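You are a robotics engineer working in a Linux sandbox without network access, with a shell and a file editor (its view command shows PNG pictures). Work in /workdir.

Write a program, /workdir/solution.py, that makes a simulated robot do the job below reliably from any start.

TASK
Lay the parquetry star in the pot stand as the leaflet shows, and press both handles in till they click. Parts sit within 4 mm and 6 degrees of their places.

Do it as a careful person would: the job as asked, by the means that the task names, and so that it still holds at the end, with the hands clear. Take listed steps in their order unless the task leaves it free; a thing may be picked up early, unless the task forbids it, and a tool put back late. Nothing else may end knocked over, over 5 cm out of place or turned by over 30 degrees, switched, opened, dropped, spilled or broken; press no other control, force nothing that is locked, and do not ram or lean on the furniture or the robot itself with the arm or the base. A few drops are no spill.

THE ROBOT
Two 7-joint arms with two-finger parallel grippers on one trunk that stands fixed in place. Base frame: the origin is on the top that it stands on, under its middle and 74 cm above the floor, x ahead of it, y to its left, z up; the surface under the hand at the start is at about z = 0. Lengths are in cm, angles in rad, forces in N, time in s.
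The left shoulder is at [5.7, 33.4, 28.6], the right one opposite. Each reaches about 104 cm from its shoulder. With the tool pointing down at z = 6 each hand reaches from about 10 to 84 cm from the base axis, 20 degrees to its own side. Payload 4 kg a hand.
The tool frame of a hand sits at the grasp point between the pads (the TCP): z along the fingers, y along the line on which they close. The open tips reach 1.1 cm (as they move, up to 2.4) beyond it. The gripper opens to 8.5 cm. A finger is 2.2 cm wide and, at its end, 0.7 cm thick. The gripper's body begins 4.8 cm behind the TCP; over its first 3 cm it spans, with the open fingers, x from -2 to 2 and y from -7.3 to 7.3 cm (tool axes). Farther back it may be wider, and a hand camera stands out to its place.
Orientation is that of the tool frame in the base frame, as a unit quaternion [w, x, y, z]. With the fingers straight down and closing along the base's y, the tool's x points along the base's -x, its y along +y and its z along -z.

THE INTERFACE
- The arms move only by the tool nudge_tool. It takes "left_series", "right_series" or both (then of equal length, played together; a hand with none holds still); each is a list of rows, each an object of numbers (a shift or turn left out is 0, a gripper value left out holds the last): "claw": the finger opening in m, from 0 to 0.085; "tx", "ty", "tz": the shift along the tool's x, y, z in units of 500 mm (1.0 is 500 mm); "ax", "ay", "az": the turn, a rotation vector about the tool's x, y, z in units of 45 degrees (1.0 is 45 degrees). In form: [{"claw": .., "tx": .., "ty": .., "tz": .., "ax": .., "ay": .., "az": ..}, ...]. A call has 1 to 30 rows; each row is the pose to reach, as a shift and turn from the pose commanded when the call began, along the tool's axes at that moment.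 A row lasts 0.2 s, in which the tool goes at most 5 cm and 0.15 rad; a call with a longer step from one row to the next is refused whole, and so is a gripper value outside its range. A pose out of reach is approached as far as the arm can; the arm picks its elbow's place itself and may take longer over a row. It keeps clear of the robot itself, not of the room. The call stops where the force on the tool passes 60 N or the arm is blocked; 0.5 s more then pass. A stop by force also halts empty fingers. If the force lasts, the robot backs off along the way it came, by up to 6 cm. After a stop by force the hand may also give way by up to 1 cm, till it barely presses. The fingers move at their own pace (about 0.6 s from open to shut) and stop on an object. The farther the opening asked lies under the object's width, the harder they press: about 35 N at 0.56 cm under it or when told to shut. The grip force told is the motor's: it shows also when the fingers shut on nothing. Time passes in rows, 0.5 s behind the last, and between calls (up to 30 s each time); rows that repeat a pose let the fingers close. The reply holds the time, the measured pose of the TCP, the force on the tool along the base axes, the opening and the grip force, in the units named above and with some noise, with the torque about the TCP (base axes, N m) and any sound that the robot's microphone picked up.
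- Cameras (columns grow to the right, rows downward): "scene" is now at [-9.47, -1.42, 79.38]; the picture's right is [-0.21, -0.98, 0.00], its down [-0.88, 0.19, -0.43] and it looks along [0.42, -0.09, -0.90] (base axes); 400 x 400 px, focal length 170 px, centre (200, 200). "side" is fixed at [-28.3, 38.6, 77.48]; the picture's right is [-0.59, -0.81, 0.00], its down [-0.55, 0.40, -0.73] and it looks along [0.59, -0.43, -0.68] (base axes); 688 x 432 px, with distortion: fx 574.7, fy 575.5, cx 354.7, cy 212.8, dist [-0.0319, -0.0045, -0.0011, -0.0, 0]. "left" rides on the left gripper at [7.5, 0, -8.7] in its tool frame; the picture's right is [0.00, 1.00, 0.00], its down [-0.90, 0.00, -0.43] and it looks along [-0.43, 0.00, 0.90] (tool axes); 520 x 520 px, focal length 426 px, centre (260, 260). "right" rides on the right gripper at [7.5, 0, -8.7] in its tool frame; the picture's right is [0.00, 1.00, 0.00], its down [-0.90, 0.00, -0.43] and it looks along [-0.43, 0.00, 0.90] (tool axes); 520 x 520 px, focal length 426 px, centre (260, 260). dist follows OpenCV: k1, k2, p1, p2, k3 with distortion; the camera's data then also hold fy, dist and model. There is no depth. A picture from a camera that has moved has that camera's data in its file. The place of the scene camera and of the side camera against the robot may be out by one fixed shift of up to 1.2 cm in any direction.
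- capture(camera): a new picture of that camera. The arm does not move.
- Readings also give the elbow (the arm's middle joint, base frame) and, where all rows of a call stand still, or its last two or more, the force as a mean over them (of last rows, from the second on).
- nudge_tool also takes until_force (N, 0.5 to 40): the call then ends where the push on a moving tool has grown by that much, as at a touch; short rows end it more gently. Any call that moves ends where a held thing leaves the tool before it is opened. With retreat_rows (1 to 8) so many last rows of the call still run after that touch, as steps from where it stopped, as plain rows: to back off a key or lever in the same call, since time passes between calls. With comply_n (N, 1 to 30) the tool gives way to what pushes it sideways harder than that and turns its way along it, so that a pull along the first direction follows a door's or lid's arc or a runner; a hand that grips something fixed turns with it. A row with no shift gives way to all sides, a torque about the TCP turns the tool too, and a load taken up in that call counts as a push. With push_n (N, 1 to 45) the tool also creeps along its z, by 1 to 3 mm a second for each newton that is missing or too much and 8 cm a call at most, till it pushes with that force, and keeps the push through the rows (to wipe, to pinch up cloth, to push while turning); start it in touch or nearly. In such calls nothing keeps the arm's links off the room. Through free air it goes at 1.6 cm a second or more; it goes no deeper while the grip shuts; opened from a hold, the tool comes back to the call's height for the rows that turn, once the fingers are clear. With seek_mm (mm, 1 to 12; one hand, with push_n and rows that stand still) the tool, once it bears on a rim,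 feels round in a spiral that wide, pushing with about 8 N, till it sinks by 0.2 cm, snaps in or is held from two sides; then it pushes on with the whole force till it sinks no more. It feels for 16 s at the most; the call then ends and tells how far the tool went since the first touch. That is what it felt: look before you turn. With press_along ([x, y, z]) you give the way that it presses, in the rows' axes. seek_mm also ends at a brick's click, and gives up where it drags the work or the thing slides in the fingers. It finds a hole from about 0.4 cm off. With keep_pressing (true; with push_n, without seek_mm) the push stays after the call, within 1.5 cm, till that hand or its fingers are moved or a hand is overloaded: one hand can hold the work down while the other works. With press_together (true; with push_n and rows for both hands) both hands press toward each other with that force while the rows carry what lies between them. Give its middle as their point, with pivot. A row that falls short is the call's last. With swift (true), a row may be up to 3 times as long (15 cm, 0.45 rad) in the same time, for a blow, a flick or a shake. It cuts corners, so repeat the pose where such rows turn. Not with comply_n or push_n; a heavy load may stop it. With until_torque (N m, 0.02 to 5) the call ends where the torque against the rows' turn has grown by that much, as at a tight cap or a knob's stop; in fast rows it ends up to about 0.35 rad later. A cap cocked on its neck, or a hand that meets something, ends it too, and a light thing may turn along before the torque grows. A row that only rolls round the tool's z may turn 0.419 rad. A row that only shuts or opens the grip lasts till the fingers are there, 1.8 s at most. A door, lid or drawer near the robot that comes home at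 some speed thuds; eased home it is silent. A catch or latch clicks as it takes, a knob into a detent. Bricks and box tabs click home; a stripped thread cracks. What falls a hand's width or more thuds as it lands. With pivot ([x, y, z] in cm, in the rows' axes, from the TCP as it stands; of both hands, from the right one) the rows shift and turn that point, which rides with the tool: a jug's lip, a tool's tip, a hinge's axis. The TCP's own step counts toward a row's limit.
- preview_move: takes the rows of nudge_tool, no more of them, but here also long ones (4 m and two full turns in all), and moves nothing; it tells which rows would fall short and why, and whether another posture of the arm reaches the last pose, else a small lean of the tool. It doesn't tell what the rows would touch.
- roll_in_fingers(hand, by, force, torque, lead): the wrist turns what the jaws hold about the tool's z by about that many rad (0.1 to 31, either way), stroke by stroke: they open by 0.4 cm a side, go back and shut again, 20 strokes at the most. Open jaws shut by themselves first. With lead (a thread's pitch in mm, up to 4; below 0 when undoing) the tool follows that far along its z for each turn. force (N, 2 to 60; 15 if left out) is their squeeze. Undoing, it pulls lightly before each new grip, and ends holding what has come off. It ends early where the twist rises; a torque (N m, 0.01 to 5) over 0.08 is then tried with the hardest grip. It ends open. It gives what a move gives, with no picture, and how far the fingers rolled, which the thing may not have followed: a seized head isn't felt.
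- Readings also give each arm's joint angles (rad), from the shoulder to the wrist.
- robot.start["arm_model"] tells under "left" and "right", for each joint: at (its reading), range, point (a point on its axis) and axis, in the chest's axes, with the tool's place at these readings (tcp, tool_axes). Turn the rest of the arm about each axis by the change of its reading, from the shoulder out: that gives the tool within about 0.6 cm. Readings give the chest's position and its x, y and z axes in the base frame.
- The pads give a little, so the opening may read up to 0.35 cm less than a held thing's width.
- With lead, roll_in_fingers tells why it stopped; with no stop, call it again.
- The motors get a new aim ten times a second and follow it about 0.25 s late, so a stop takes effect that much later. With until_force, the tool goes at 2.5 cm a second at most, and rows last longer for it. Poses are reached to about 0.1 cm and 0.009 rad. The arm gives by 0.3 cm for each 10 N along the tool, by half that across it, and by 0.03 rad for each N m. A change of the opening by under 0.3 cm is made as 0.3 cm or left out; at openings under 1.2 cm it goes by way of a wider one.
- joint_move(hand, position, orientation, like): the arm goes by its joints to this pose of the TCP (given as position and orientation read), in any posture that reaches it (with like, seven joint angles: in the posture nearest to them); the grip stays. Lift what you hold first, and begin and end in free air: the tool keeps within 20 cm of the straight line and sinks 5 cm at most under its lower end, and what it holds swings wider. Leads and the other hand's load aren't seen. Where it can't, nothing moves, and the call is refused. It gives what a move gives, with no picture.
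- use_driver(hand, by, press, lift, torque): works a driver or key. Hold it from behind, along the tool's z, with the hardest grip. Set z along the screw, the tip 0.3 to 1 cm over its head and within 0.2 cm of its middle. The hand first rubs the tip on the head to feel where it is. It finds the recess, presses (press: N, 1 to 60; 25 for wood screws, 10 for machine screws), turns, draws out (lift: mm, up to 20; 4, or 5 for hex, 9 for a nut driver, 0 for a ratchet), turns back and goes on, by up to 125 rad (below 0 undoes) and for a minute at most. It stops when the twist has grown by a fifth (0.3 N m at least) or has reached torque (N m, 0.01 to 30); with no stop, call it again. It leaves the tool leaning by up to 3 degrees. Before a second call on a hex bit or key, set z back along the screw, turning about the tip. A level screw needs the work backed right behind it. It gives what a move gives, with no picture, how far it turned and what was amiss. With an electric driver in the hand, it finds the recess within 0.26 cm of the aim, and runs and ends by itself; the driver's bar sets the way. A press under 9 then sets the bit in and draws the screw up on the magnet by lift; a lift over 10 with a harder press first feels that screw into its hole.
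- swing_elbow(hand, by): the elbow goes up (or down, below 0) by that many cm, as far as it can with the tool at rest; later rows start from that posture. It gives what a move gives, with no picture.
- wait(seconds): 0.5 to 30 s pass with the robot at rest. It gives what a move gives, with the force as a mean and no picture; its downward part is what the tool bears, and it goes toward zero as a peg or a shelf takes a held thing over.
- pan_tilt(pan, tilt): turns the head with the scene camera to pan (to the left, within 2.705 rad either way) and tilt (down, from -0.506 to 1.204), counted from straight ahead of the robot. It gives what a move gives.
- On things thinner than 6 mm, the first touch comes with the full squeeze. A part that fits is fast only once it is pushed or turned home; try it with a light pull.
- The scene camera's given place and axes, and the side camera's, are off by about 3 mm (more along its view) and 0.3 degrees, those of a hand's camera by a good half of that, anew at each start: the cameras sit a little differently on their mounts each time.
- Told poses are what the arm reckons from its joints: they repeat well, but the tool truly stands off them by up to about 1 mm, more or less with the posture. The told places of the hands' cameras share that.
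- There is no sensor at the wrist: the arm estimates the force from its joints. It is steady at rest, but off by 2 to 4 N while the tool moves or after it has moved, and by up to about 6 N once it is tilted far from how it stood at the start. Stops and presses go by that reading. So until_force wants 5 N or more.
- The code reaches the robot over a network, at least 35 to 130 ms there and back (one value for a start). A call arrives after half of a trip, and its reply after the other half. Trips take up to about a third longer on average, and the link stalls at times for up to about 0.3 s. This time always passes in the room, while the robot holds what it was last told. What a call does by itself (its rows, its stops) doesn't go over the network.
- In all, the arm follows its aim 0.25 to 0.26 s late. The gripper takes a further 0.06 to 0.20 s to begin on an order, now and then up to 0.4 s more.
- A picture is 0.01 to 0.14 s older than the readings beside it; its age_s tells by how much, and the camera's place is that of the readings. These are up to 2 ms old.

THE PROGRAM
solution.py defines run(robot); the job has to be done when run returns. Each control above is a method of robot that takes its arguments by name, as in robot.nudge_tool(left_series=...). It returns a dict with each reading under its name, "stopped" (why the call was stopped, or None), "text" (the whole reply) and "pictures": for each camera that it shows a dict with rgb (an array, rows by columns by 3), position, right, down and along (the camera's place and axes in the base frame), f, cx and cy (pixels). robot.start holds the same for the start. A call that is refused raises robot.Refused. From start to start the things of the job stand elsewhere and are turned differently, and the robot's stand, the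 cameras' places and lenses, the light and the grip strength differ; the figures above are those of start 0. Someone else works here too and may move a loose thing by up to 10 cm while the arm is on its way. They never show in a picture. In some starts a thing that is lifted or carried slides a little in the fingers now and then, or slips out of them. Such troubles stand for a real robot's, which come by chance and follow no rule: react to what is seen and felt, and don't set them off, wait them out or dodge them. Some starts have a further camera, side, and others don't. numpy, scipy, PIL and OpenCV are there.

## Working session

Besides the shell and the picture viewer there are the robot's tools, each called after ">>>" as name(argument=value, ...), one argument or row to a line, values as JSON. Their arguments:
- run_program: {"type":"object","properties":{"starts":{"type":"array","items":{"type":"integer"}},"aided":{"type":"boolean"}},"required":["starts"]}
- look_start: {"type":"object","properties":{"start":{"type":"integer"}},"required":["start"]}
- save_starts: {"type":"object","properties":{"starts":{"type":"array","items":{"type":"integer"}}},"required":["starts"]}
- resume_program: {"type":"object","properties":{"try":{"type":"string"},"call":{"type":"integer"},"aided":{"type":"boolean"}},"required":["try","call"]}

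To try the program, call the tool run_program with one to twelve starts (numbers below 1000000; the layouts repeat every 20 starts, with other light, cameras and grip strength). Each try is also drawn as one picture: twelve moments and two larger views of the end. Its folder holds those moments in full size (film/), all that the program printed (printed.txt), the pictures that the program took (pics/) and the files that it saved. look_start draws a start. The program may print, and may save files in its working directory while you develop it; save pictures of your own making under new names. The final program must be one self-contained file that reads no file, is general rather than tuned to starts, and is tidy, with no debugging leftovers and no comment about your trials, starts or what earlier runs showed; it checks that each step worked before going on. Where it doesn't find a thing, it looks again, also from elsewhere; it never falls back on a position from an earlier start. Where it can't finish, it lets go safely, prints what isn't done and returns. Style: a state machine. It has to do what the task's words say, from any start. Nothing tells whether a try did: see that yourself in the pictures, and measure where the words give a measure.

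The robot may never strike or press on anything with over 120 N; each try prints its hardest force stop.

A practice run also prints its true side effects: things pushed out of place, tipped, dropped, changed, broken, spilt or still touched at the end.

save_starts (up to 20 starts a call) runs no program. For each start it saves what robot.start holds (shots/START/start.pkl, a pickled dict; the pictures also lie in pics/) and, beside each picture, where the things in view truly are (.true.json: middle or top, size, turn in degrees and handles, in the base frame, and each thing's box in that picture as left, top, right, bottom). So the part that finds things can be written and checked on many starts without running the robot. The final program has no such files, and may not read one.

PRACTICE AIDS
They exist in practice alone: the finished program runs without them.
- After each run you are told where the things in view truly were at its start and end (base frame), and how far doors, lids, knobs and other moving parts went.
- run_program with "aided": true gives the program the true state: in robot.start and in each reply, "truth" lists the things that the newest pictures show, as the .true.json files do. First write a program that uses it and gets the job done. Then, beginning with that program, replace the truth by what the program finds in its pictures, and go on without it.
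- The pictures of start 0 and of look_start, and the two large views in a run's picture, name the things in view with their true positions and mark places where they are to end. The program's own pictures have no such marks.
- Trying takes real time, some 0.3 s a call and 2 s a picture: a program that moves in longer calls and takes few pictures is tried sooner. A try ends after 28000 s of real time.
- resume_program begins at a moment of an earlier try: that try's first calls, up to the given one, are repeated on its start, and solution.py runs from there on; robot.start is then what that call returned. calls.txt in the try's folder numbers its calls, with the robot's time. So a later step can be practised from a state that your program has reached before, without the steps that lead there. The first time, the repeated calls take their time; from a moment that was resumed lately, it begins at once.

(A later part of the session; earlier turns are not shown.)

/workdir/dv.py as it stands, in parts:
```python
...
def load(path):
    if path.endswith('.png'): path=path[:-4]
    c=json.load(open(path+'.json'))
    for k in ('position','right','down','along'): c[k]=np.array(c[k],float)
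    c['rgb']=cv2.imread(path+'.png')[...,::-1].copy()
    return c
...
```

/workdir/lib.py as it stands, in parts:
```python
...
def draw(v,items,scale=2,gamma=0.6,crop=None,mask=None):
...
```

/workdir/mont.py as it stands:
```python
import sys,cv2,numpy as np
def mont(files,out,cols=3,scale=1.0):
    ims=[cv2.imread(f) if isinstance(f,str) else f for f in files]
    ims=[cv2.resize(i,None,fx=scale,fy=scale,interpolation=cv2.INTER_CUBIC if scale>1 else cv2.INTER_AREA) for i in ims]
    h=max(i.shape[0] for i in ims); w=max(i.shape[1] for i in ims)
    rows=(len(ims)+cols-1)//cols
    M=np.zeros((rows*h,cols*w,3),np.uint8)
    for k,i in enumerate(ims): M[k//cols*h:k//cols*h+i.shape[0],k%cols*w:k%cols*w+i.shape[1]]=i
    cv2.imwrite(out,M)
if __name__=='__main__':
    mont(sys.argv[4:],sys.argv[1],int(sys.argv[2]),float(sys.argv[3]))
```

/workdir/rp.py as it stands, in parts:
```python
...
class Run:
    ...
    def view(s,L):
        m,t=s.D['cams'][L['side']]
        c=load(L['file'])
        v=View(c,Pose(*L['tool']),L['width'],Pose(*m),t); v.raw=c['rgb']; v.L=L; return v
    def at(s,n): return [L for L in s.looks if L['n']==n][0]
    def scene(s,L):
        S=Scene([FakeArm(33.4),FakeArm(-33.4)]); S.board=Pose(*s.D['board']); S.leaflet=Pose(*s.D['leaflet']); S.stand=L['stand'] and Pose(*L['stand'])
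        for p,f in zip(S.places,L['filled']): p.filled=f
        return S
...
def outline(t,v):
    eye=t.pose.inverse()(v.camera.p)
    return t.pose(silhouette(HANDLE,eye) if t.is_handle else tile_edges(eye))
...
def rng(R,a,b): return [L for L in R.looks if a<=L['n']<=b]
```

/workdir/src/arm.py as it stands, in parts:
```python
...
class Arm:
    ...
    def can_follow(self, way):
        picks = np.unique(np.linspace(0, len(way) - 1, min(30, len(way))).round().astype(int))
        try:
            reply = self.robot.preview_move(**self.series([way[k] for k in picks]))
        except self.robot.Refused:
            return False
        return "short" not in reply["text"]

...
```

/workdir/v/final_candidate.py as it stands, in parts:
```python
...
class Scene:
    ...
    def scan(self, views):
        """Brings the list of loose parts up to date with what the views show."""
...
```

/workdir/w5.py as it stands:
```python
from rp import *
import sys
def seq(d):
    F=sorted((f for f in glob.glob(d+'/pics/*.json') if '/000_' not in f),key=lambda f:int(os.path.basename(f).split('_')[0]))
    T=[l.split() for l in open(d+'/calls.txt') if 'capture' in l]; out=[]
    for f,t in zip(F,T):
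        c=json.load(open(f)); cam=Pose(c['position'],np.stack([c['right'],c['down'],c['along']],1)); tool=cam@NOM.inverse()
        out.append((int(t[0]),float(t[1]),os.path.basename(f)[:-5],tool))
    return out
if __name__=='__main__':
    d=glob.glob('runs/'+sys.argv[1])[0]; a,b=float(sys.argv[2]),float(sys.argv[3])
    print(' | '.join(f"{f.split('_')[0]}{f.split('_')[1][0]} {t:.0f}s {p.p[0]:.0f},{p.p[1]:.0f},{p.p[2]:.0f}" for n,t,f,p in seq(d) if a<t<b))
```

```bash
cd /workdir && cut -c1-190 runs/033_start557/log.txt | sed -E 's/ cpu .*//' | head -70
```

```text
   0     2s retract>survey 
   2    50s survey>choose cream:3 black:3 red:6 handle:2
  36    50s choose>approach cream [40.83 16.61  2.18] right w3.55/4.7 cost 0.2 -> 1 
  36    86s approach>pick err [ 0.03 -0.01  0.04] yaw -0.2 tilt 0.0/0
  42    93s pick>carry 
  47    94s carry>lost 
    [49] nudge_tool stopped=stopped in row 5 (right hand): the held thing left the tool; the commanded pose is now the measured one heard=None F=[0.0, 0.1, -0.9] [-0.3, 0.9, -0.3]
  49    95s lost>search 
  50   110s search>inspect cream [40.09 12.96  2.26] err [-0.01 -0.04  0.01] yaw 0.3 tilt 0.0/0
  61   130s inspect>choose ..............[]
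  71   130s choose>approach cream [40.09 12.96  2.26] right w3.55/4.7 cost 0.2 -> 1 
  71   149s approach>pick err [-0.02 -0.06  0.05] yaw -0.2 tilt 0.0/0
  80   155s pick>carry 
  85   158s carry>align 
  87   158s align>lay err [-0.06 -0.07  0.11] yaw -0.1 tilt 1.1/0 hold [-0.04 -0.03 -0.02] [ 0.23  0.9  -0.06] stand [32.01 -0.04  2.56] 0.1
  88   170s lay>check  hold [ 0.01  0.02 -0.04] [0.2  0.77 0.13] stand [32.01 -0.04  2.53] 0.2
    [101] short right [-0.01 -0.25 -0.35] 0.002 q [ 0.83  0.62 -0.06  1.78  0.06  0.76  0.13]
 101   176s check>choose err [ 0.13  0.06 -0.11] yaw -1.0 tilt 0.0/0 off [-0.07  0.07  0.34] -0.1
 107   176s choose>feel 
 107   185s feel>choose err [ 0.13  0.06 -0.11] yaw -1.0 tilt 0.0/0
 112   185s choose>approach cream [ 23.17 -23.63   2.2 ] left w3.55/4.7 cost 0.7 -> 2 
 112   210s approach>pick err [0.01 0.01 0.1 ] yaw -0.1 tilt 0.0/0
 123   218s pick>search 
    [128] short left [ 0.03 -0.07  0.41] 0.007 q [ 1.15  0.95 -0.25  1.26  0.24  0.96 -0.67]
 130   232s search>choose cream [ 23.06 -23.9    2.26] err [-0.04  0.    0.01] yaw -0.1 tilt 0.0/0
 140   232s choose>approach cream [35.28 38.3   1.3 ] left w3.55/4.7 cost 0.5 -> 0 
 140   246s approach>pick err [-0.02 -0.04 -0.01] yaw -0.1 tilt 0.0/0
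 147   258s pick>carry 
 155   264s carry>align 
 157   264s align>regain_stand err [-0.1   0.    0.11] yaw 0.4 tilt 0.9/2 hold [-0.06 -0.02  0.  ] [0.33 0.7  0.14] stand [32.06  0.14  2.5 ] -0.1
 158   270s regain_stand>put_aside 
 164   280s put_aside>choose 
 170   280s choose>approach cream [29.91 24.08  2.27] right w3.55/4.7 cost 3.6 -> 0 
 170   299s approach>pick err [0.3  0.12 0.77] yaw 1.5 tilt 0.0/0
 180   308s pick>search 
 188   322s search>choose cream [29.7  24.38  2.15] err [0.1  0.08 0.8 ] yaw -0.2 tilt 0.0/0
 198   322s choose>approach handle [26.59  0.99  3.47] left w1.2/2.8 cost 0.9 -> [36.   18.05  1.55] 
 198   349s approach>choose err [ 0.05 -0.03  0.15] yaw -0.1 tilt 0.4/0
    [203] short left [-0.22 -0.03 -0.28] 0.008 q [ 0.42  0.55 -0.37  1.72 -0.06  0.99 -0.52]
 208   349s choose>approach red [ 27.19 -10.73   2.23] left w3.55/4.65 cost 1.6 -> [ 24.   -15.95   2.2 ] 
 208   367s approach>pick err [ 0.07  0.09 -0.08] yaw -0.7 tilt 3.7/0
 214   375s pick>put_aside 
 220   383s put_aside>choose 
    [224] nudge_tool stopped=stopped in row 1 (left hand): the force on the tool changed by as much as was asked; the commanded pose now lies on the row's line, as far along as the tool got 
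 226   383s choose>approach handle [26.93  3.16  5.35] left w7.0/8.3 cost 1.0 -> [24.   16.05  1.55] 
 226   394s approach>pick err [ 0.   -0.09  0.01] yaw 0.3 tilt 0.4/0
 232   408s pick>put_aside 
 239   420s put_aside>choose 
 246   420s choose>search 
 246   436s search>inspect red [37.73 -2.95  2.2 ] err [ 0.13  0.05 -0.05] yaw -0.2 tilt 0.0/0
 257   455s inspect>survey .D............[('red', array([37.73, -2.95,  2.2 ]))]
 267   497s survey>choose cream:2 black:3 red:4 handle:1
 300   497s choose>search 
 300   547s search>choose cream [ 19.31 -51.93   2.4 ] err [0.06 0.02 0.16] yaw -1.1 tilt 5.9/0
 312   547s choose>shove 
 312   587s shove>search cream [ 19.31 -51.93   2.4 ] err [ 1.66 -0.38  0.16] yaw -1.1 tilt 5.9/0
 320   603s search>choose cream [ 17.6  -51.63   2.6 ] err [ 0.02 -0.    0.35] yaw -0.6 tilt 3.2/0
 332   603s choose>shove 
 332   603s shove>survey cream [ 17.6  -51.63   2.6 ] err [ 0.02 -0.    0.35] yaw -0.6 tilt 3.2/0
 332   682s survey>choose cream:2 black:3 red:6 handle:2
 368   682s choose>approach cream [29.85 24.83  2.18] left w3.55/4.7 cost 7.9 -> 0 
 368   729s approach>pick err [ 0.29 -0.19  0.77] yaw -1.0 tilt 0.0/0
 378   737s pick>search 
 385   750s search>choose cream [29.72 24.2   2.15] err [ 0.12 -0.1   0.8 ] yaw -0.3 tilt 0.0/0
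 395   750s choose>approach cream [29.72 24.2   2.15] left w3.55/4.7 cost 11.4 -> 0 
 395   773s approach>pick err [ 0.29 -0.22  0.79] yaw -1.1 tilt 0.0/0
 401   780s pick>search 
 407   793s search>choose cream [29.71 24.2   2.15] err [ 0.11 -0.1   0.8 ] yaw -0.3 tilt 0.0/0
 417   793s choose>approach cream [29.71 24.2   2.15] left w3.55/4.7 cost 14.4 -> 0 
 417   817s approach>pick err [ 0.34 -0.13  0.77] yaw -1.0 tilt 0.0/0
```

View /workdir/runs/033_start557/film.png

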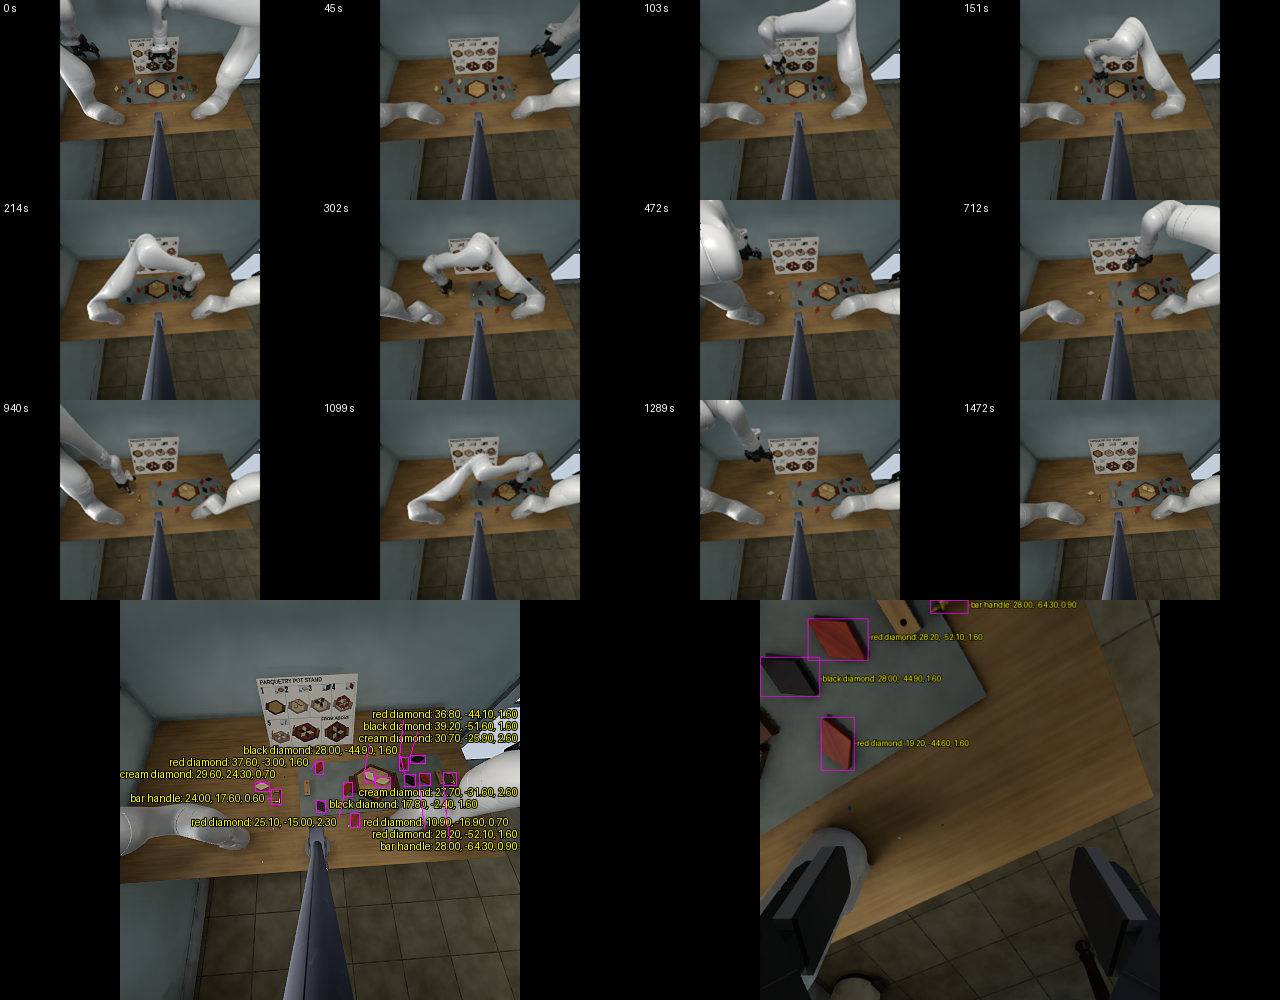

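```bash
cd /workdir && python - <<'E'
import pickle, numpy as np
np.set_printoptions(precision=1, suppress=True, linewidth=200)
D=pickle.load(open('runs/033_start557/looks.pkl','rb'))
for L in D['looks']:
    if 100<L['n']<200:
        print(L['n'],L['state'],L['side'],L['tool'][0], [(t['name'][:5],t['centre']) for t in L['truth'] if 'stand' in t['name'] or 'board' in t['name'] or 'handle' in t['name']])
E
awk '$1>=112 && $1<=160' runs/033_start557/calls.txt | tr '\n' ';' | sed 's/nudge_tool/n/g; s/preview_move/p/g'
```

```text
104 check right [35.2  1.9 11. ] [('bar h', [32.0, 31.2, 3.5]), ('bar h', [31.5, -36.3, 0.9]), ('pot s', [32.0, 0.0, 1.8]), ('parqu', [32.0, 0.0, 1.2])]
107 check right [35.2  1.8 11. ] [('bar h', [32.0, 31.2, 3.5]), ('bar h', [31.5, -36.3, 0.9]), ('pot s', [32.0, 0.0, 1.8]), ('parqu', [32.0, 0.0, 1.2])]
120 approach left [ 22.  -29.5  15.2] [('bar h', [32.0, 31.2, 3.5]), ('bar h', [31.5, -36.3, 0.9]), ('pot s', [32.0, 0.0, 1.8]), ('parqu', [32.0, 0.0, 1.2])]
123 approach left [ 23.3 -23.6   9.2] [('bar h', [32.0, 31.2, 3.5]), ('bar h', [31.5, -36.3, 0.9]), ('pot s', [32.0, 0.0, 1.8]), ('parqu', [32.0, 0.0, 1.2])]
133 search left [ 23.1 -23.7  18.7] [('bar h', [32.0, 31.2, 3.5]), ('bar h', [31.5, -36.3, 0.9]), ('pot s', [32.0, 0.0, 1.8]), ('parqu', [32.0, 0.0, 1.2])]
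136 search left [ 23.1 -23.7  18.7] [('bar h', [32.0, 31.2, 3.5]), ('bar h', [31.5, -36.3, 0.9]), ('pot s', [32.0, 0.0, 1.8]), ('parqu', [32.0, 0.0, 1.2])]
140 search left [ 23.1 -23.7  18.7] [('bar h', [32.0, 31.2, 3.5]), ('bar h', [31.5, -36.3, 0.9]), ('pot s', [32.0, 0.0, 1.8]), ('parqu', [32.0, 0.0, 1.2])]
144 approach left [35.2 44.2 14.1] [('bar h', [32.0, 31.2, 3.5]), ('bar h', [31.5, -36.3, 0.9])]
147 approach left [35.5 38.3  8.1] [('bar h', [32.0, 31.2, 3.5]), ('bar h', [31.5, -36.3, 0.9]), ('pot s', [32.0, 0.0, 1.8]), ('parqu', [32.0, 0.0, 1.2])]
158 align left [31.9 -3.5  7.4] [('bar h', [26.9, 3.2, 3.5]), ('bar h', [28.0, -64.3, 0.9]), ('pot s', [27.6, -27.9, 1.8]), ('parqu', [27.6, -28.0, 1.2])]
161 regain_stand left [31.9  0.1 25.9] [('bar h', [26.9, 3.2, 3.5]), ('bar h', [28.0, -64.3, 0.9]), ('pot s', [27.6, -27.9, 1.8])]
164 regain_stand left [31.9  0.1 25.8] [('bar h', [26.9, 3.2, 3.5]), ('bar h', [28.0, -64.3, 0.9]), ('pot s', [27.6, -27.9, 1.8])]
167 put_aside left [29.9 24.   6.5] [('bar h', [26.9, 3.2, 3.5]), ('bar h', [28.0, -64.3, 0.9])]
177 approach right [35.9 24.1 15.1] [('bar h', [26.9, 3.2, 3.5]), ('bar h', [28.0, -64.3, 0.9])]
180 approach right [30.  24.2  9.1] [('bar h', [26.9, 3.2, 3.5]), ('bar h', [28.0, -64.3, 0.9])]
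191 search right [29.9 24.4 19. ] [('bar h', [26.9, 3.2, 3.5]), ('bar h', [28.0, -64.3, 0.9])]
194 search right [29.9 24.4 19. ] [('bar h', [26.9, 3.2, 3.5]), ('bar h', [28.0, -64.3, 0.9])]
198 search right [29.9 24.4 19. ] [('bar h', [26.9, 3.2, 3.5]), ('bar h', [28.0, -64.3, 0.9])]
112 184.6 s n;113 185.0 s p;114 191.7 s n;115 193.9 s n;116 196.0 s swing_elbow;117 196.1 s p;118 203.4 s n;119 207.1 s n;120 207.2 s capture;121 207.2 s p;122 209.6 s n;123 209.7 s capture;124 212.0 s n;125 212.0 s p;126 213.6 s n;127 214.3 s n;128 215.5 s n;129 217.0 s n;130 218.2 s n;131 218.3 s p;132 220.8 s n;133 220.9 s capture;134 220.9 s p;135 224.7 s n;136 224.7 s capture;137 224.8 s p;138 230.2 s n;139 231.5 s n;140 231.6 s capture;141 235.2 s p;142 241.8 s n;143 243.7 s n;144 243.8 s capture;145 243.8 s p;146 246.0 s n;147 246.1 s capture;148 252.4 s n;149 252.4 s p;150 254.0 s n;151 254.7 s n;152 255.5 s n;153 256.2 s n;154 257.2 s n;155 258.4 s n;156 258.4 s p;157 263.6 s n;158 263.6 s capture;159 263.8 s p;160 266.5 s n;
```

```bash
cd /workdir && cat src/scene.py
```

```text
# ---------------------------------------------------------------- what is where

ORDER = ("cream", "black", "red", "handle")
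HALF_TURN = Pose([0, 0, 0], rot_z(np.pi))


def lattice(x, y, z, step):
    axes = [np.linspace(a, b, 1 + int(np.ceil(abs(b - a) / step))) for a, b in (x, y, z)]
    return np.stack(np.meshgrid(*axes), axis=-1).reshape(-1, 3)


HAND_BODY = np.vstack([lattice((-2.6, 2.6), (-8, 8), (-9.5, -3), 2.2),
                       lattice((6, 10.6), (-2, 2), (-12, -7.7), 2.2),
                       lattice((-6, -3), (-2.5, 2.5), (-12.5, -7.7), 2.5),
                       lattice((3, 8.6), (-5.2, 5.2), (-17, -13), 2.7),
                       lattice((-4.5, 4.5), (-4.5, 4.5), (-35, -10), 3)])
HANDLE_POINTS = np.vstack([HANDLE[0] * [1, 0.4, 1], *HANDLE])[::2]
TILE_POINTS = np.vstack([prism(size * np.vstack([np.linspace(a, b, 5, endpoint=False) for a, b in ring(TILE)]),
                               -TILE_THICKNESS) for size in (1, 0.5)])


@functools.cache
def hand_points(width):
    """Points that fill the hand at this opening, in the tool frame."""
    tip, half = finger_reach(width), width / 2
    finger = np.vstack([lattice((-0.85, 0.85), (half, half + 0.66), (tip, tip), 0.45),
                        lattice((-1.1, 1.1), (half, half + 0.66), (tip - 3.7, tip - 0.25), 0.7),
                        lattice((-0.8, 0.8), (half + 1.35, half + 1.35), (tip - 3.9, tip - 1.1), 0.8),
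                        lattice((-1.8, 1.8), (half, half + 3), (tip - 5.7, tip - 3.9), 1.5)])
    return np.vstack([finger, finger * [1, -1, 1], HAND_BODY])


class Room:
    """Convex obstacles on the table."""

    def __init__(self, solids):
        self.solids = [(s.min(axis=0), s.max(axis=0), ConvexHull(s).equations) for s in solids]

    def gap(self, points, enough=3.0):
        """The least distance of the points from the table and the obstacles, up to `enough`."""
        gap = min(enough, points[:, 2].min())
        for low, high, planes in self.solids:
            near = points[np.all((points > low - gap - 1) & (points < high + gap + 1), axis=1)] if gap > -1 else ()
            if len(near):
                gap = min(gap, (near @ planes[:, :3].T + planes[:, 3]).max(axis=1).min())
        return gap


class Thing:
    """A tile (origin: the middle of its top, x along it) or a handle (the bar's middle, y along it, pegs at -z)."""

    def __init__(self, kind, pose):
        self.kind, self.pose, self.seen_closely = kind, pose, False
        self.failures, self.failed_arm = 0.0, None
        self.is_handle = kind == "handle"
        self.middle = -UP * (1.0 if self.is_handle else TILE_THICKNESS / 2)
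        self.body = self.points()[self.points()[:, 2] > -COLLAR - 0.01] - self.middle

    def fail(self, weight, arm=None):
        self.failures, self.failed_arm = self.failures + weight, arm

    def solids(self):
        return [self.pose(solid) for solid in (HANDLE if self.is_handle else TILE_BODY)]

    def points(self):
        """Points on the thing, in its own frame."""
        return HANDLE_POINTS if self.is_handle else TILE_POINTS

    def shown(self, view):
        """The share of the thing that is in the view, if that looks down on it steeply enough."""
        return view.shows(self.pose(self.points())) * (unit(view.camera.p - self.pose.p)[2] > 0.6)

    def covers(self, other, view):
        """Whether the other thing is of this kind and shows in the same spot of the view."""
        outline = cv2.convexHull(view.project(self.pose(self.points())).astype(np.float32))
        return other.kind == self.kind and cv2.pointPolygonTest(
            outline, view.project(other.pose(other.middle)).tolist(), False) > 0

    def lies_flat(self):
        return abs(self.pose.tilt - self.is_handle * np.pi / 2) < 1e-3

    def flattened(self, ground, eye):
        """The pose in which the thing lies flat on the level `ground` and looks much the same from `eye`."""
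        axis = self.pose.R[:, 2]
        R = turn(swing(axis, unit(axis * [1, 1, 0]) if self.is_handle else UP)) @ self.pose.R
        if self.is_handle:
            R = turn(swing(R[:, 1], unit(R[:, 1] * [1, 1, 0]))) @ R
        sight = self.pose(self.middle) - eye
        height = ground + (BAR_WIDTH if self.is_handle else TILE_THICKNESS) / 2
        return Pose(eye + sight * (height - eye[2]) / sight[2] - R @ self.middle, R)

    def attitudes(self):
        """The ways in which such a thing may lie, lean or stand."""
        if self.is_handle:
            return [rot_z(yaw) @ rot_x(roll) @ rot_y(tilt) for yaw in rad(np.arange(0, 360, 12))
                    for roll in rad([0, 14, -14]) for tilt in rad([0, 65, 90, 115, 140]) if tilt or not roll]
        leans = [tilt * heading(axis) for tilt in rad([18, 36, 60])
                 for axis in rad([0, 30, 90, 150, 180, 210, 270, 330])]
        leans += [np.zeros(3)] + [rad(90) * heading(axis) for axis in rad([30, 150, 210, 330])]
        return [rot_z(yaw) @ turn(lean) for yaw in rad(np.arange(0, 180, 15)) for lean in leans]


class Place:
    """Where a part belongs, in the stand's frame.

    filled: the part is there; true: it is seen not to lie askew; home: it is felt to be down, or has clicked;
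    perched: a tile that seems to be there is felt to stand too high, and counts as loose.
    """

    def __init__(self, kind, pose):
        self.kind, self.pose, self.seen = kind, pose, None
        self.filled = self.true = self.home = self.perched = False
        self.tries = 0


def leaflet_pattern():
    """A cream and black star, red tiles between its points and a handle on each tab."""
    top = TILE_THICKNESS - STAND_DEPTH
    rings = (("cream", (-90, 30, 150), 3.64, 0), ("black", (90, -30, -150), 3.64, 0),
             ("red", range(0, 360, 60), 6.3, 90))
    return ([Place(kind, Pose(radius * heading(rad(angle)) + top * UP, rot_z(rad(angle + across))))
             for kind, angles, radius, across in rings for angle in angles]
            + [Place("handle", Pose((0, side * HOLE_LINE, COLLAR), rot_z(np.pi / 2))) for side in (-1, 1)])


class Scene:
    """The board, the leaflet, the stand with its places, and the loose parts."""

    def __init__(self, arms):
        self.posts = [np.array([0.0, 0.0, 0.0])] + [arm.shoulder * [1, 1, 0] for arm in arms]
        self.board = self.leaflet = self.stand = None
        self.places, self.loose, self.missing = leaflet_pattern(), [], []

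    def laid(self):
        return [Thing(place.kind, self.stand @ place.pose) for place in self.places if place.filled]

    def open_places(self):
        """The places of the step that is due."""
        for kind in ORDER:
            places = [place for place in self.places if place.kind == kind and not place.filled]
            if places:
                return places
        return []

    def room(self, without=None):
        solids = [self.board(prism(BOARD, -BOARD_TOP)), self.leaflet(LEAFLET),
                  *(self.board(prism(holder, 0, HOLDER_TOP - BOARD_TOP)) for holder in HOLDERS),
                  *(self.stand(prism(outline, -STAND_HEIGHT)) for outline in (RIM_OUTSIDE, *TABS)),
                  *(post + prism(polygon(6, 8), 0, 12) for post in self.posts)]
        return Room(solids + [s for thing in self.laid() + self.loose if thing is not without for s in thing.solids()])

    def level(self, points, tiles=()):
        """The heights of what a loose part would lie on at these points, counting the given loose tiles."""
        layers = [(self.board, BOARD, BOARD_TOP), *((self.board, holder, HOLDER_TOP) for holder in HOLDERS),
                  *((self.stand, outline, STAND_TOP) for outline in (RIM_OUTSIDE, *TABS)),
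                  (self.stand, RIM_INSIDE, STAND_TOP - STAND_DEPTH),
                  *((tile.pose, 1.04 * TILE, STAND_TOP - STAND_DEPTH + TILE_THICKNESS)
                    for tile in self.laid() if not tile.is_handle),
                  *((tile.pose, TILE, tile.pose.p[2]) for tile in tiles)]
        heights = np.zeros(np.shape(points)[:-1])
        for frame, outline, z in layers:
            offset, way = frame.inverse()(points)[..., None, :2] - outline, np.roll(outline, -1, axis=0) - outline
            inside = np.all(way[:, 0] * offset[..., 1] > way[:, 1] * offset[..., 0], axis=-1)
            heights = np.where(inside, z, heights)
        return heights

    def on_table(self, p, view):
        """Whether the view shows the table at this point, and not the leaflet or the robot."""
        hiding = [self.leaflet(LEAFLET + (1.2, 0, 0)), *(post + prism(polygon(6, 8), 0, 12) for post in self.posts)]
        return 0 < p[0] and abs(p[1]) < 76 and view.sees(view.project(p[None]), view.without(hiding, view.whole))[0]

    def over_stand(self, thing):
        x, y, _ = self.stand.inverse()(thing.pose.p)
        return np.hypot(x, y) < 10 or (abs(x) < 6 and abs(y) < 13)

    def refit_stand(self, views, hiding=(), slack=0.25):
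        fit = fit_stand(self.stand, views, [*hiding, *(s for thing in self.laid() for s in thing.solids())], slack)
        if fit.match < 0.62 + 0.02 * max(0, 16 - fit.count) or fit.count < 8:
            return False
        self.stand = fit.pose
        return True

    def relocate_stand(self, views, hiding=()):
        """Finds the stand again, also if it has been moved."""
        if self.refit_stand(views, hiding):
            return True
        fit = find_stand(views, self.stand.yaw)
        if fit:
            self.stand = fit.pose
        return fit is not None

    def judge(self, place, views):
        """Notes whether the views show the right tile in the place, and how far it lies off."""
        pose = self.stand @ place.pose
        fit = fit_model(pose, views, tile_top_edges, [0.25, 0.25, 0.2, 0.03, 0.03, 0.06], reaches=(14, 7, 5), sharp=1.3)
        off = pose.inverse() @ fit.pose
        shift, turned = np.hypot(*off.p[:2]), abs(off.yaw)
        place.filled = bool(fit.match > 0.6 and shift < 0.8 and turned < rad(12) and off.p[2] < 1.0
                            and tile_colour(fit.pose, views) == place.kind)
        place.true = bool(place.filled and shift < 0.25 + 0.025 * place.tries and turned < rad(4 + 0.3 * place.tries))
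        place.home, place.seen = place.home and place.filled, fit.pose

    def half_laid(self):
        """A loose tile that lies partly in a free place of its colour, and that place; or None."""
        for place, thing in itertools.product(self.open_places(), self.loose):
            off = (self.stand @ place.pose).inverse() @ thing.pose
            if (place.kind == thing.kind != "handle" and np.hypot(*off.p[:2]) < 2.5 and off.tilt < rad(35)
                    and abs(wrap(off.yaw, np.pi)) < rad(20) and place.tries < 5):
                return thing, place
        return None

    def adopt_handles(self):
        """Counts a loose handle that stands with its pegs in a tab's holes as put there."""
        for place, thing in itertools.product(self.places, list(self.loose)):
            off = (self.stand @ place.pose).inverse() @ thing.pose
            if (place.kind == thing.kind == "handle" and np.linalg.norm(off.p) < 0.5 and off.tilt < rad(10)
                    and abs(wrap(off.yaw, np.pi)) < rad(5)):
                self.loose.remove(thing)
                place.filled, place.true, place.home, place.seen = True, True, False, thing.pose

    def levels_about(self, points, slack, tiles=()):
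        """The levels all round each point, at the distance `slack`."""
        return self.level(points[..., None, :] + ring(polygon(slack, 5), 0.0)[:, 0], tiles)

    def supports(self, thing):
        """The loose tiles on which the part might lie."""
        return [other for other in self.loose if not other.is_handle and other.pose.tilt < rad(15)
                and flat_distance(other.pose.p, thing.pose.p) < 8 and not self.same(thing, other)]

    def unrest(self, thing):
        """How far the part is from resting: sunk into what is under it, afloat, or hanging over its support."""
        points = thing.pose(thing.middle + thing.body)
        sunk = self.levels_about(points, 0.45).min(axis=-1) - points[:, 2]
        touch = self.levels_about(points, 0.45, self.supports(thing)).max(axis=-1) - points[:, 2]
        contacts = points[touch > min(0.0, touch.max()) - 0.15 - 0.4 * np.sin(min(thing.pose.tilt, 0.6)), :2]
        footing = cv2.convexHull(contacts.astype(np.float32))
        inside = cv2.pointPolygonTest(footing, thing.pose(thing.middle)[:2].tolist(), True)
        hanging = 1.5 if thing.pose.tilt > rad(145) else np.clip(-inside, 0, 1.5)
        return 4 * np.clip(sunk.max() - 0.05, 0, 0.6) + np.clip(-touch.max(), 0, 1) + hanging

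    def rate(self, thing, fit, views, patches):
        """How well a part's fit agrees with the edges and colours in the views, and with what it must rest on."""
        beside = [s for other in self.laid() if other.kind == thing.kind for s in other.solids()]
        overlap = np.mean([view.overlap(thing.solids(), patches[view][thing.kind], view.without(beside))
                           for view in views])
        return fit.match * np.sqrt(overlap * np.sqrt(fit.shown)) - 0.13 * self.unrest(thing) + 0.14 * thing.lies_flat()

    def rested(self, thing, eye):
        """The part's pose, moved along the sight from `eye` until it just touches what is under it."""
        pose, sight = thing.pose, thing.pose.p - eye
        for _ in range(2):
            points = pose(thing.middle + thing.body)
            ground = self.levels_about(points, 0.45, self.supports(thing)).min(axis=-1)
            pose = pose.moved(np.max(ground - points[:, 2]) * sight / sight[2])
        return pose

    def fits_near(self, guess, views):
        """Fits of a part near the guess: a free one, and those that rest or lie flat on what is under it."""
        fit_part, eye = fit_loose_handle if guess.is_handle else fit_tile, views[-1].camera.p
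        fits = [fit_part(guess.pose, views)]
        free = Thing(guess.kind, fits[0].pose)
        poses = [self.rested(free, eye)] if fits[0].match > 0.55 and self.unrest(free) > 0.3 else []
        if abs(free.pose.tilt - free.is_handle * np.pi / 2) < rad(45 if free.is_handle else 25):
            grounds = np.unique(self.level(free.pose(free.middle + 0.8 * free.body), self.supports(guess)))
            poses += [free.flattened(ground, eye) for ground in grounds]
        fits += [fit_part(pose, views, resting=True) for pose in poses]
        return [fit for fit in fits if guess.is_handle or fit.match > 0.62 and fit.shown > 0.45 and (
            fit.pose.tilt > rad(50) or tile_colour(fit.pose, views) == guess.kind and stands_out(fit.pose, views))]

    def outline_guesses(self, view, known):
        """Tiles whose outline shows in the view, more or less level."""
        for guess in tile_guesses(view):
            pixel = view.project(guess.p)
            if not any(flat_distance(view.back(pixel, tile.pose.p[2]), tile.pose.p) < 1.0 and not tile.is_handle
                       and abs(wrap(guess.yaw - tile.pose.yaw, np.pi)) < rad(20) for tile in known):
                guess = Pose(view.back(pixel, max(2.0, self.level(guess.p) + 1.0)), guess.R)
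                colour = tile_colour(guess, [view])
                if colour:
                    yield Thing(colour, guess)

    def patch_guesses(self, view, known, patches):
        """For each patch of a part's colour that the known parts do not explain, the poses that cover it best."""
        for kind in ORDER:
            usable = view.without([s for thing in known if thing.kind == kind for s in thing.solids()])
            patch = patches[kind] & (usable > 0)
            labels, count = ndimage.label(ndimage.binary_dilation(patch, iterations=3 if kind == "handle" else 1))
            for label in range(1, count + 1):
                pixels = np.argwhere(patch & (labels == label))[:, ::-1]
                p = view.back(pixels.mean(axis=0), 2.0)
                area = len(pixels) * (np.linalg.norm(p - view.camera.p) / view.f) ** 2
                if not (3.5 < area < 36 and self.on_table(p, view) and unit(view.camera.p - p)[2] > 0.6):
                    continue
                model = Thing(kind, Pose(p))
                attitudes = np.array(model.attitudes())
                shapes = model.body @ attitudes.transpose(0, 2, 1)
                sight, middles = (p - view.camera.p) / (p - view.camera.p)[2], np.tile(p, (len(attitudes), 1))
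                for _ in range(2):
                    points = middles[:, None] + shapes[:, ::2]
                    ground = self.levels_about(points, 0.6, self.supports(model)).min(axis=-1)
                    middles += np.max(ground - points[..., 2], axis=1, keepdims=True) * sight
                things = [Thing(kind, Pose(middle - R @ model.middle, R)) for middle, R in zip(middles, attitudes)]
                overlaps = np.array([view.overlap(thing.solids(), patch, usable) for thing in things])
                best = []
                for k in np.argsort(-overlaps)[:40]:
                    if overlaps[k] > (0.35 if model.is_handle else 0.6) and all(
                            np.linalg.norm(rotvec(attitudes[k] @ other.pose.R.T)) > 0.4 for other in best):
                        best.append(things[k])
                yield from (thing for thing in best[:6] if thing.shown(view) > 0.8)

    def find_parts(self, views, known):
        """The loose parts that the views show, besides those known."""
        patches = {view: colour_patches(view) for view in views}
        laid, rated = self.laid(), []

        def consider(guess, source):
            near = [view for view in views if view is not source and guess.shown(view) > 0.5]
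            for fit in self.fits_near(guess, near + [source]):
                thing = Thing(guess.kind, fit.pose)
                rated.append((self.rate(thing, fit, near + [source], patches), thing, source))

        def certain():
            return laid + known + [thing for score, thing, _ in rated if score > (0.65 if thing.is_handle else 0.85)]

        for old in self.loose:
            if old not in known:
                consider(old, max(views, key=old.shown))
        for view in views:
            for guess in self.outline_guesses(view, certain()):
                if self.on_table(guess.pose.p, view) and guess.shown(view):
                    consider(guess, view)
        for view in views:
            for guess in self.patch_guesses(view, certain(), patches[view]):
                consider(guess, view)
        parts = []
        for score, thing, view in sorted(rated, key=lambda entry: -entry[0]):
            if (score > (0.3 if thing.is_handle else 0.48)
                    and not any(other.covers(thing, view) for other in known + parts)
                    and not any(self.same(thing, other, 1.5) for other in laid)):
                parts.append(thing)
        return parts

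    @staticmethod
    def same(a, b, within=3.0):
        return a.kind == b.kind and flat_distance(a.pose(a.middle), b.pose(b.middle)) < within

    def scan(self, views):
        """Brings the list of loose parts up to date with what the views show."""
        self.loose = [old for old in self.loose if not any(self.same(old, part, 1.5) for part in self.laid())]
        unseen = [old for old in self.loose if max(map(old.shown, views)) < 0.9]
        found = self.find_parts(views, unseen)
        self.missing += [old for old in self.loose if old not in unseen]
        self.loose = unseen
        for new in found:
            thing = min((old for old in self.missing if self.same(old, new)), default=new,
                        key=lambda old: flat_distance(old.pose.p, new.pose.p))
            if thing is not new:
                self.missing.remove(thing)
                thing.pose = min((new.pose, new.pose @ HALF_TURN),
                                 key=lambda pose: np.linalg.norm(rotvec(pose.R @ thing.pose.R.T)))
            self.loose.append(thing)
```

```bash
cd /workdir && cat rp.py; cat w6.py; ls runs/033_start557/pics | sed -n 1,60p | tr '\n' ' '; ls runs/033_start557/film
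```

```text
from lib import *
class FakeArm:
    def __init__(s,y): s.shoulder=np.array([5.7,y,28.6])
class Run:
    def __init__(s,name):
        s.dir=glob.glob(f'/workdir/runs/{name}*')[0]; s.D=pickle.load(open(s.dir+'/looks.pkl','rb')); s.looks=s.D['looks']
        F=sorted((f for f in glob.glob(s.dir+'/pics/*.png') if ('left' in f or 'right' in f) and '/000_' not in f),key=lambda f:int(os.path.basename(f).split('_')[0]))
        assert len(F)==len(s.looks),(len(F),len(s.looks))
        for f,L in zip(F,s.looks): L['file']=f
    def view(s,L):
        m,t=s.D['cams'][L['side']]
        c=load(L['file'])
        v=View(c,Pose(*L['tool']),L['width'],Pose(*m),t); v.raw=c['rgb']; v.L=L; return v
    def at(s,n): return [L for L in s.looks if L['n']==n][0]
    def scene(s,L):
        S=Scene([FakeArm(33.4),FakeArm(-33.4)]); S.board=Pose(*s.D['board']); S.leaflet=Pose(*s.D['leaflet']); S.stand=L['stand'] and Pose(*L['stand'])
        for p,f in zip(S.places,L['filled']): p.filled=f
        return S
class FakeRobot:
    def __init__(s,n=16): s.start=pickle.load(open(f'/workdir/shots/{n}/start.pkl','rb')); s.start.setdefault('stopped',None)
def arms(n=16):
    r=FakeRobot(n); return [Arm(r,h) for h in ('left','right')]
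def outline(t,v):
    eye=t.pose.inverse()(v.camera.p)
    return t.pose(silhouette(HANDLE,eye) if t.is_handle else tile_edges(eye))
def show(R,looks,P,r=200,scale=1.6,rescan=True):
    V=[R.view(L) for L in looks]; S=R.scene(looks[-1])
    if rescan: S.scan(V); print([(t.kind,t.pose.p,round(np.degrees(t.pose.tilt))) for t in S.loose])
    return [draw(v,[(outline(t,v),(0,255,0)) for t in S.loose],scale=scale,crop=(np.array(P,float),r)) for v in V]
def rng(R,a,b): return [L for L in R.looks if a<=L['n']<=b]
from w5 import *
d=glob.glob('runs/'+sys.argv[1])[0]; P=np.array(eval(sys.argv[2]),float); want=list(map(int,sys.argv[3:])); ims=[]
for n,t,f,p in seq(d):
    if int(f.split('_')[0]) in want:
        v=mkview(f'{d}/pics/{f}.png'); dist=np.linalg.norm(v.camera.p-P); im=draw(v,[],scale=dist/426*150/9.5,crop=(P,150))
        im=np.ascontiguousarray(im); cv2.putText(im,f'{f} {t:.0f}s',(4,16),0,.5,(0,255,0),1); ims.append(im)
mont(ims,'v/a.png',4)
000_left.json 000_left.png 000_right.json 000_right.png 000_scene.json 000_scene.png 000_side.json 000_side.png 012_left.json 012_left.png 017_left.json 017_left.png 021_left.json 021_left.png 024_left.json 024_left.png 031_right.json 031_right.png 036_right.json 036_right.png 039_right.json 039_right.png 043_right.json 043_right.png 047_right.json 047_right.png 051_right.json 051_right.png 064_right.json 064_right.png 067_right.json 067_right.png 074_right.json 074_right.png 078_right.json 078_right.png 082_right.json 082_right.png 087_right.json 087_right.png 093_right.json 093_right.png 097_right.json 097_right.png 106_right.json 106_right.png 109_right.json 109_right.png 124_right.json 124_right.png 127_right.json 127_right.png 143_left.json 143_left.png 146_left.json 146_left.png 157_left.json 157_left.png 160_left.json 160_left.png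 00_0s.png
01_45s.png
02_103s.png
03_151s.png
04_214s.png
05_302s.png
06_472s.png
07_712s.png
08_940s.png
09_1099s.png
10_1289s.png
11_1472s.png
```

```bash
cd /workdir && cat lib.py | head -30; cat > x1.py <<'E'
from rp import *
R=Run('033_start557')
S=R.scene(R.at(104)); 
groups=[[L for L in R.looks if L['state']=='survey' and L['n']<=36]]+[rng(R,a,b) for a,b in ((37,42),(50,61),(62,71),(72,80),(113,123),(130,140),(141,147))]
for g in groups:
    S.places[1].filled = g[0]['n']>100
    S.scan([R.view(L) for L in g])
    print(g[0]['n'],g[0]['state'],[(t.pose.p,round(np.degrees(t.pose.tilt))) for t in S.loose if t.is_handle])
V=[R.view(L) for L in groups[-1]]
mont([draw(v,[(outline(t,v),(0,255,0)) for t in S.loose],scale=1.2) for v in V],'v/a.png',2)
E
python x1.py
```

```text
import json,glob,pickle,os
for _f in ('geom','arm','vision','parts','scene','plan'):
    if os.path.exists(f'/workdir/src/{_f}.py'): exec(open(f'/workdir/src/{_f}.py').read())
from dv import load,truth
from mont import mont
NOM=Pose([7.53,0,-8.77],np.array([[0,1,0],[-.9026,0,-.4305],[-.4305,0,.9026]]).T)
def mkview(path,width=8.52,mount=Pose([0,0,0]),tint=np.array([4.6,4.6,4.47]),tool=None):
    c=load(path); cam=Pose(c['position'],np.stack([c['right'],c['down'],c['along']],1))
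    v=View(c,tool or cam@NOM.inverse(),width,mount,tint); v.raw=c['rgb']; return v
def startview(s,h):
    d=pickle.load(open(f'/workdir/shots/{s}/start.pkl','rb')); w,x,y,z=d[h+'_orientation']
    T=Pose(d[h+'_position'],Rotation.from_quat([x,y,z,w]).as_matrix())
    v=View(d['pictures'][h],T,d[h+'_width'],Pose([0,0,0]),np.array([4.6,4.6,4.47])); v.raw=d['pictures'][h]['rgb']; return v
def draw(v,items,scale=2,gamma=0.6,crop=None,mask=None):
    im=(255*(v.raw/255.)**gamma).astype(np.uint8)[...,::-1].copy()
    if mask is not None: im[mask==0,0]=150
    im=cv2.resize(im,None,fx=scale,fy=scale,interpolation=cv2.INTER_CUBIC)
    for segs,col in items:
        for a,b in ((v.project(segs)+.5)*scale-.5):
            cv2.line(im,tuple((np.clip(a,-9e3,9e3)*16).astype(int).tolist()),tuple((np.clip(b,-9e3,9e3)*16).astype(int).tolist()),col,1,cv2.LINE_AA,4)
    if crop is not None:
        P,r=crop; u=(v.project(P)*scale).astype(int); im=np.pad(im,((r*4,r*4),(r*4,r*4),(0,0))); u=np.clip(u+r*4,r,im.shape[0]-r)
        im=im[u[1]-r:u[1]+r,u[0]-r:u[0]+r]
    return im
import warnings,time; warnings.simplefilter('ignore')
np.set_printoptions(precision=2,suppress=True,linewidth=170)
def survey_views(R):
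    out=[]
    for h in('left','right'):
        F=sorted(glob.glob(R+f'/pics/*_{h}.png'))[1:]; V=[mkview(f) for f in F]
10 survey [(array([ 31.47, -38.  ,   0.61]), 90), (array([32.03, 31.31,  5.19]), 1)]
39 approach [(array([ 31.47, -38.  ,   0.61]), 90), (array([32.03, 31.31,  5.19]), 1)]
53 search [(array([ 31.47, -38.  ,   0.61]), 90), (array([31.21, 32.63,  4.01]), 7)]
64 inspect [(array([ 31.47, -38.  ,   0.61]), 90), (array([31.21, 32.63,  4.01]), 7)]
76 approach [(array([ 31.47, -38.  ,   0.61]), 90), (array([31.21, 32.63,  4.01]), 7)]
120 approach [(array([ 31.47, -38.  ,   0.61]), 90), (array([31.21, 32.63,  4.01]), 7)]
133 search [(array([ 31.47, -38.  ,   0.61]), 90), (array([31.21, 32.63,  4.01]), 7)]
144 approach [(array([ 31.47, -38.  ,   0.61]), 90)]
```

View /workdir/v/a.png

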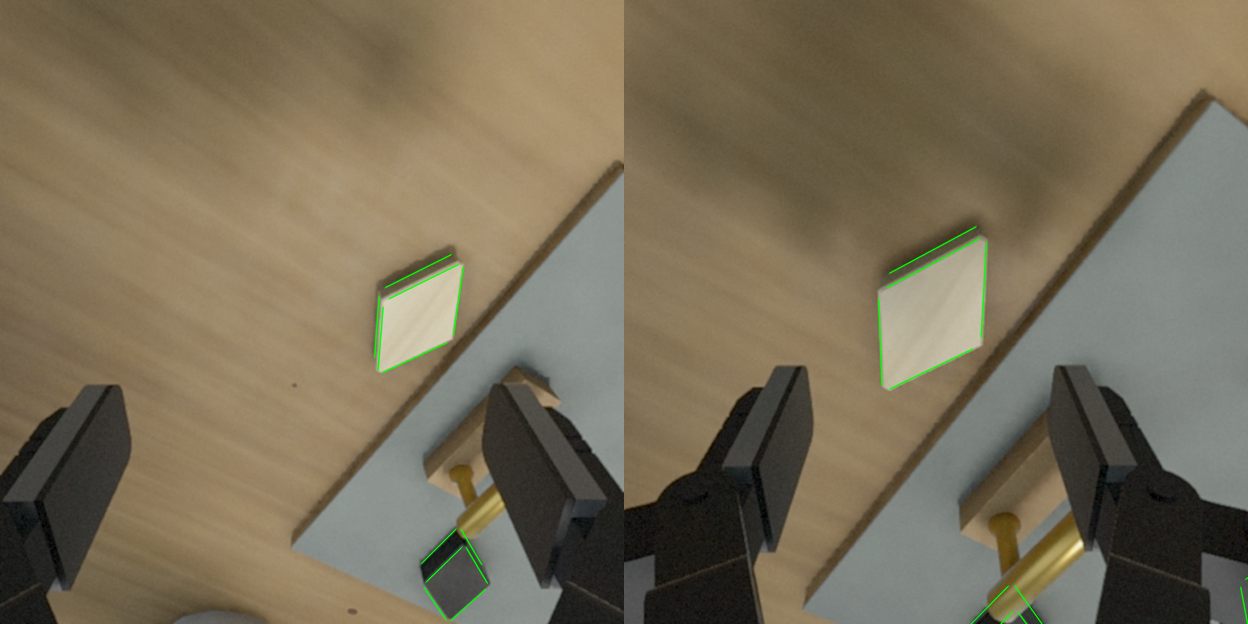

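```bash
cd /workdir && awk '/^ *[0-9]+ +[0-9]+s/{n=$1} n>=560' runs/033_start526/log.txt | cut -c1-170 | sed -E 's/ cpu .*//' | head -50
```

```text
 571   791s pick>carry 
 576   796s carry>align 
 578   796s align>insert err [-0.09 -0.38  0.1 ] yaw -0.2 tilt 0.4/10 hold [-0.02 -0.   -0.01] [-0.19  0.51  0.25] stand [ 26.91 -15.06   2.62] -0.2
 579   831s insert>choose  hold [-0.09  0.06  0.03] [ -0.26 -10.25   0.53] stand [ 26.91 -15.06   2.62] -0.2
    [581] nudge_tool stopped=stopped in row 4 (right hand): the force on the tool changed by as much as was asked; the commanded pose now lies on the row's line, as far a
    [586] nudge_tool stopped=stopped in row 4 (right hand): the force on the tool changed by as much as was asked; the commanded pose now lies on the row's line, as far a
    [594] nudge_tool stopped=stopped in row 4 (right hand): the force on the tool changed by as much as was asked; the commanded pose now lies on the row's line, as far a
    [605] nudge_tool stopped=stopped in row 4 (right hand): the force on the tool changed by as much as was asked; the commanded pose now lies on the row's line, as far a
    [609] nudge_tool stopped=stopped in row 5 (right hand): the force on the tool changed by as much as was asked; the commanded pose now lies on the row's line, as far a
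 617   831s choose>press 
 617   851s press>choose 
    [624] nudge_tool stopped=stopped in row 11 (right hand): the force on the tool changed by as much as was asked; the commanded pose now lies on the row's line, as far 
    [628] nudge_tool stopped=None heard=snap F=[2.8, 0.7, -0.6] [-1.5, -2.3, 17.5]
 629   851s choose>approach handle [44.43  9.6   0.58] right w1.2/2.8 cost 0.6 -> [46.   12.99  0.65] SWING
 629   892s approach>pick err [-0.03 -0.05  0.03] yaw -0.0 tilt 90.0/91
 637   903s pick>put_aside 
 645   904s put_aside>lost 
    [647] nudge_tool stopped=stopped in row 4 (right hand): the held thing left the tool; the commanded pose is now the measured one heard=None F=[2.8, 0.7, -0.6] [1.0, -
 647   905s lost>search 
 648   919s search>choose handle [45.64 10.07  0.59] err [-0.05 -0.05 -0.01] yaw -0.0 tilt 90.0/91
 658   919s choose>approach handle [45.64 10.07  0.59] left w1.2/2.8 cost 0.4 -> [46.   16.99  0.65] SWING
 658   970s approach>pick err [-0.11 -0.06 -0.01] yaw -0.1 tilt 90.0/91
 669   978s pick>put_aside 
 675   986s put_aside>choose 
 681   986s choose>approach handle [45.86 17.06  0.67] left w7.0/8.3 cost 0.4 -> 12 SWING
 681  1024s approach>pick err [-0.06  0.08  0.01] yaw -0.9 tilt 90.0/91
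 687  1034s pick>carry 
 696  1042s carry>put_aside 
    [701] joint_move REFUSED it found no way there; nothing moved
    [704] joint_move REFUSED it found no way there; nothing moved
    [707] joint_move REFUSED it found no way there; nothing moved
    [710] joint_move REFUSED it found no way there; nothing moved
    [713] joint_move REFUSED it found no way there; nothing moved
 713  1054s put_aside>choose 
 719  1054s choose>shove 
 719  1110s shove>search handle [45.96 16.99  0.78] err [ 1.46 -0.8   0.17] yaw 0.8 tilt 89.9/91
    [729] nudge_tool stopped=stopped in row 8 (right hand): the force on the tool changed by as much as was asked; the commanded pose now lies on the row's line, as far a
 731  1124s search>choose handle [44.55 17.68  0.59] err [ 0.05 -0.07 -0.01] yaw -0.8 tilt 90.0/91
 741  1124s choose>shove 
 741  1165s shove>search handle [44.55 17.68  0.59] err [ 0.35 -0.37 -0.01] yaw -6.8 tilt 90.0/91
    [746] nudge_tool stopped=stopped in row 4 (right hand): the force on the tool changed by as much as was asked; the commanded pose now lies on the row's line, as far a
 748  1180s search>choose handle [44.25 18.14  0.59] err [ 0.06 -0.1  -0.01] yaw -0.3 tilt 90.0/91
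 758  1180s choose>shove 
 758  1220s shove>search handle [44.25 18.14  0.59] err [ 0.06 -0.1  -0.01] yaw -2.3 tilt 90.0/91
    [763] nudge_tool stopped=stopped in row 4 (right hand): the force on the tool changed by as much as was asked; the commanded pose now lies on the row's line, as far a
 765  1235s search>choose handle [44.15 18.28  0.58] err [-0.04 -0.01 -0.02] yaw -0.5 tilt 90.0/91
 775  1235s choose>shove 
 775  1272s shove>choose handle [44.15 18.28  0.58] err [-0.04 -0.01 -0.02] yaw -0.5 tilt 90.0/91
    [777] short right [0.07 0.12 0.47] 0.015 q [ 0.53 -0.12  0.81  1.88  0.1   1.35  0.08]
 777  1272s choose>shove 
```

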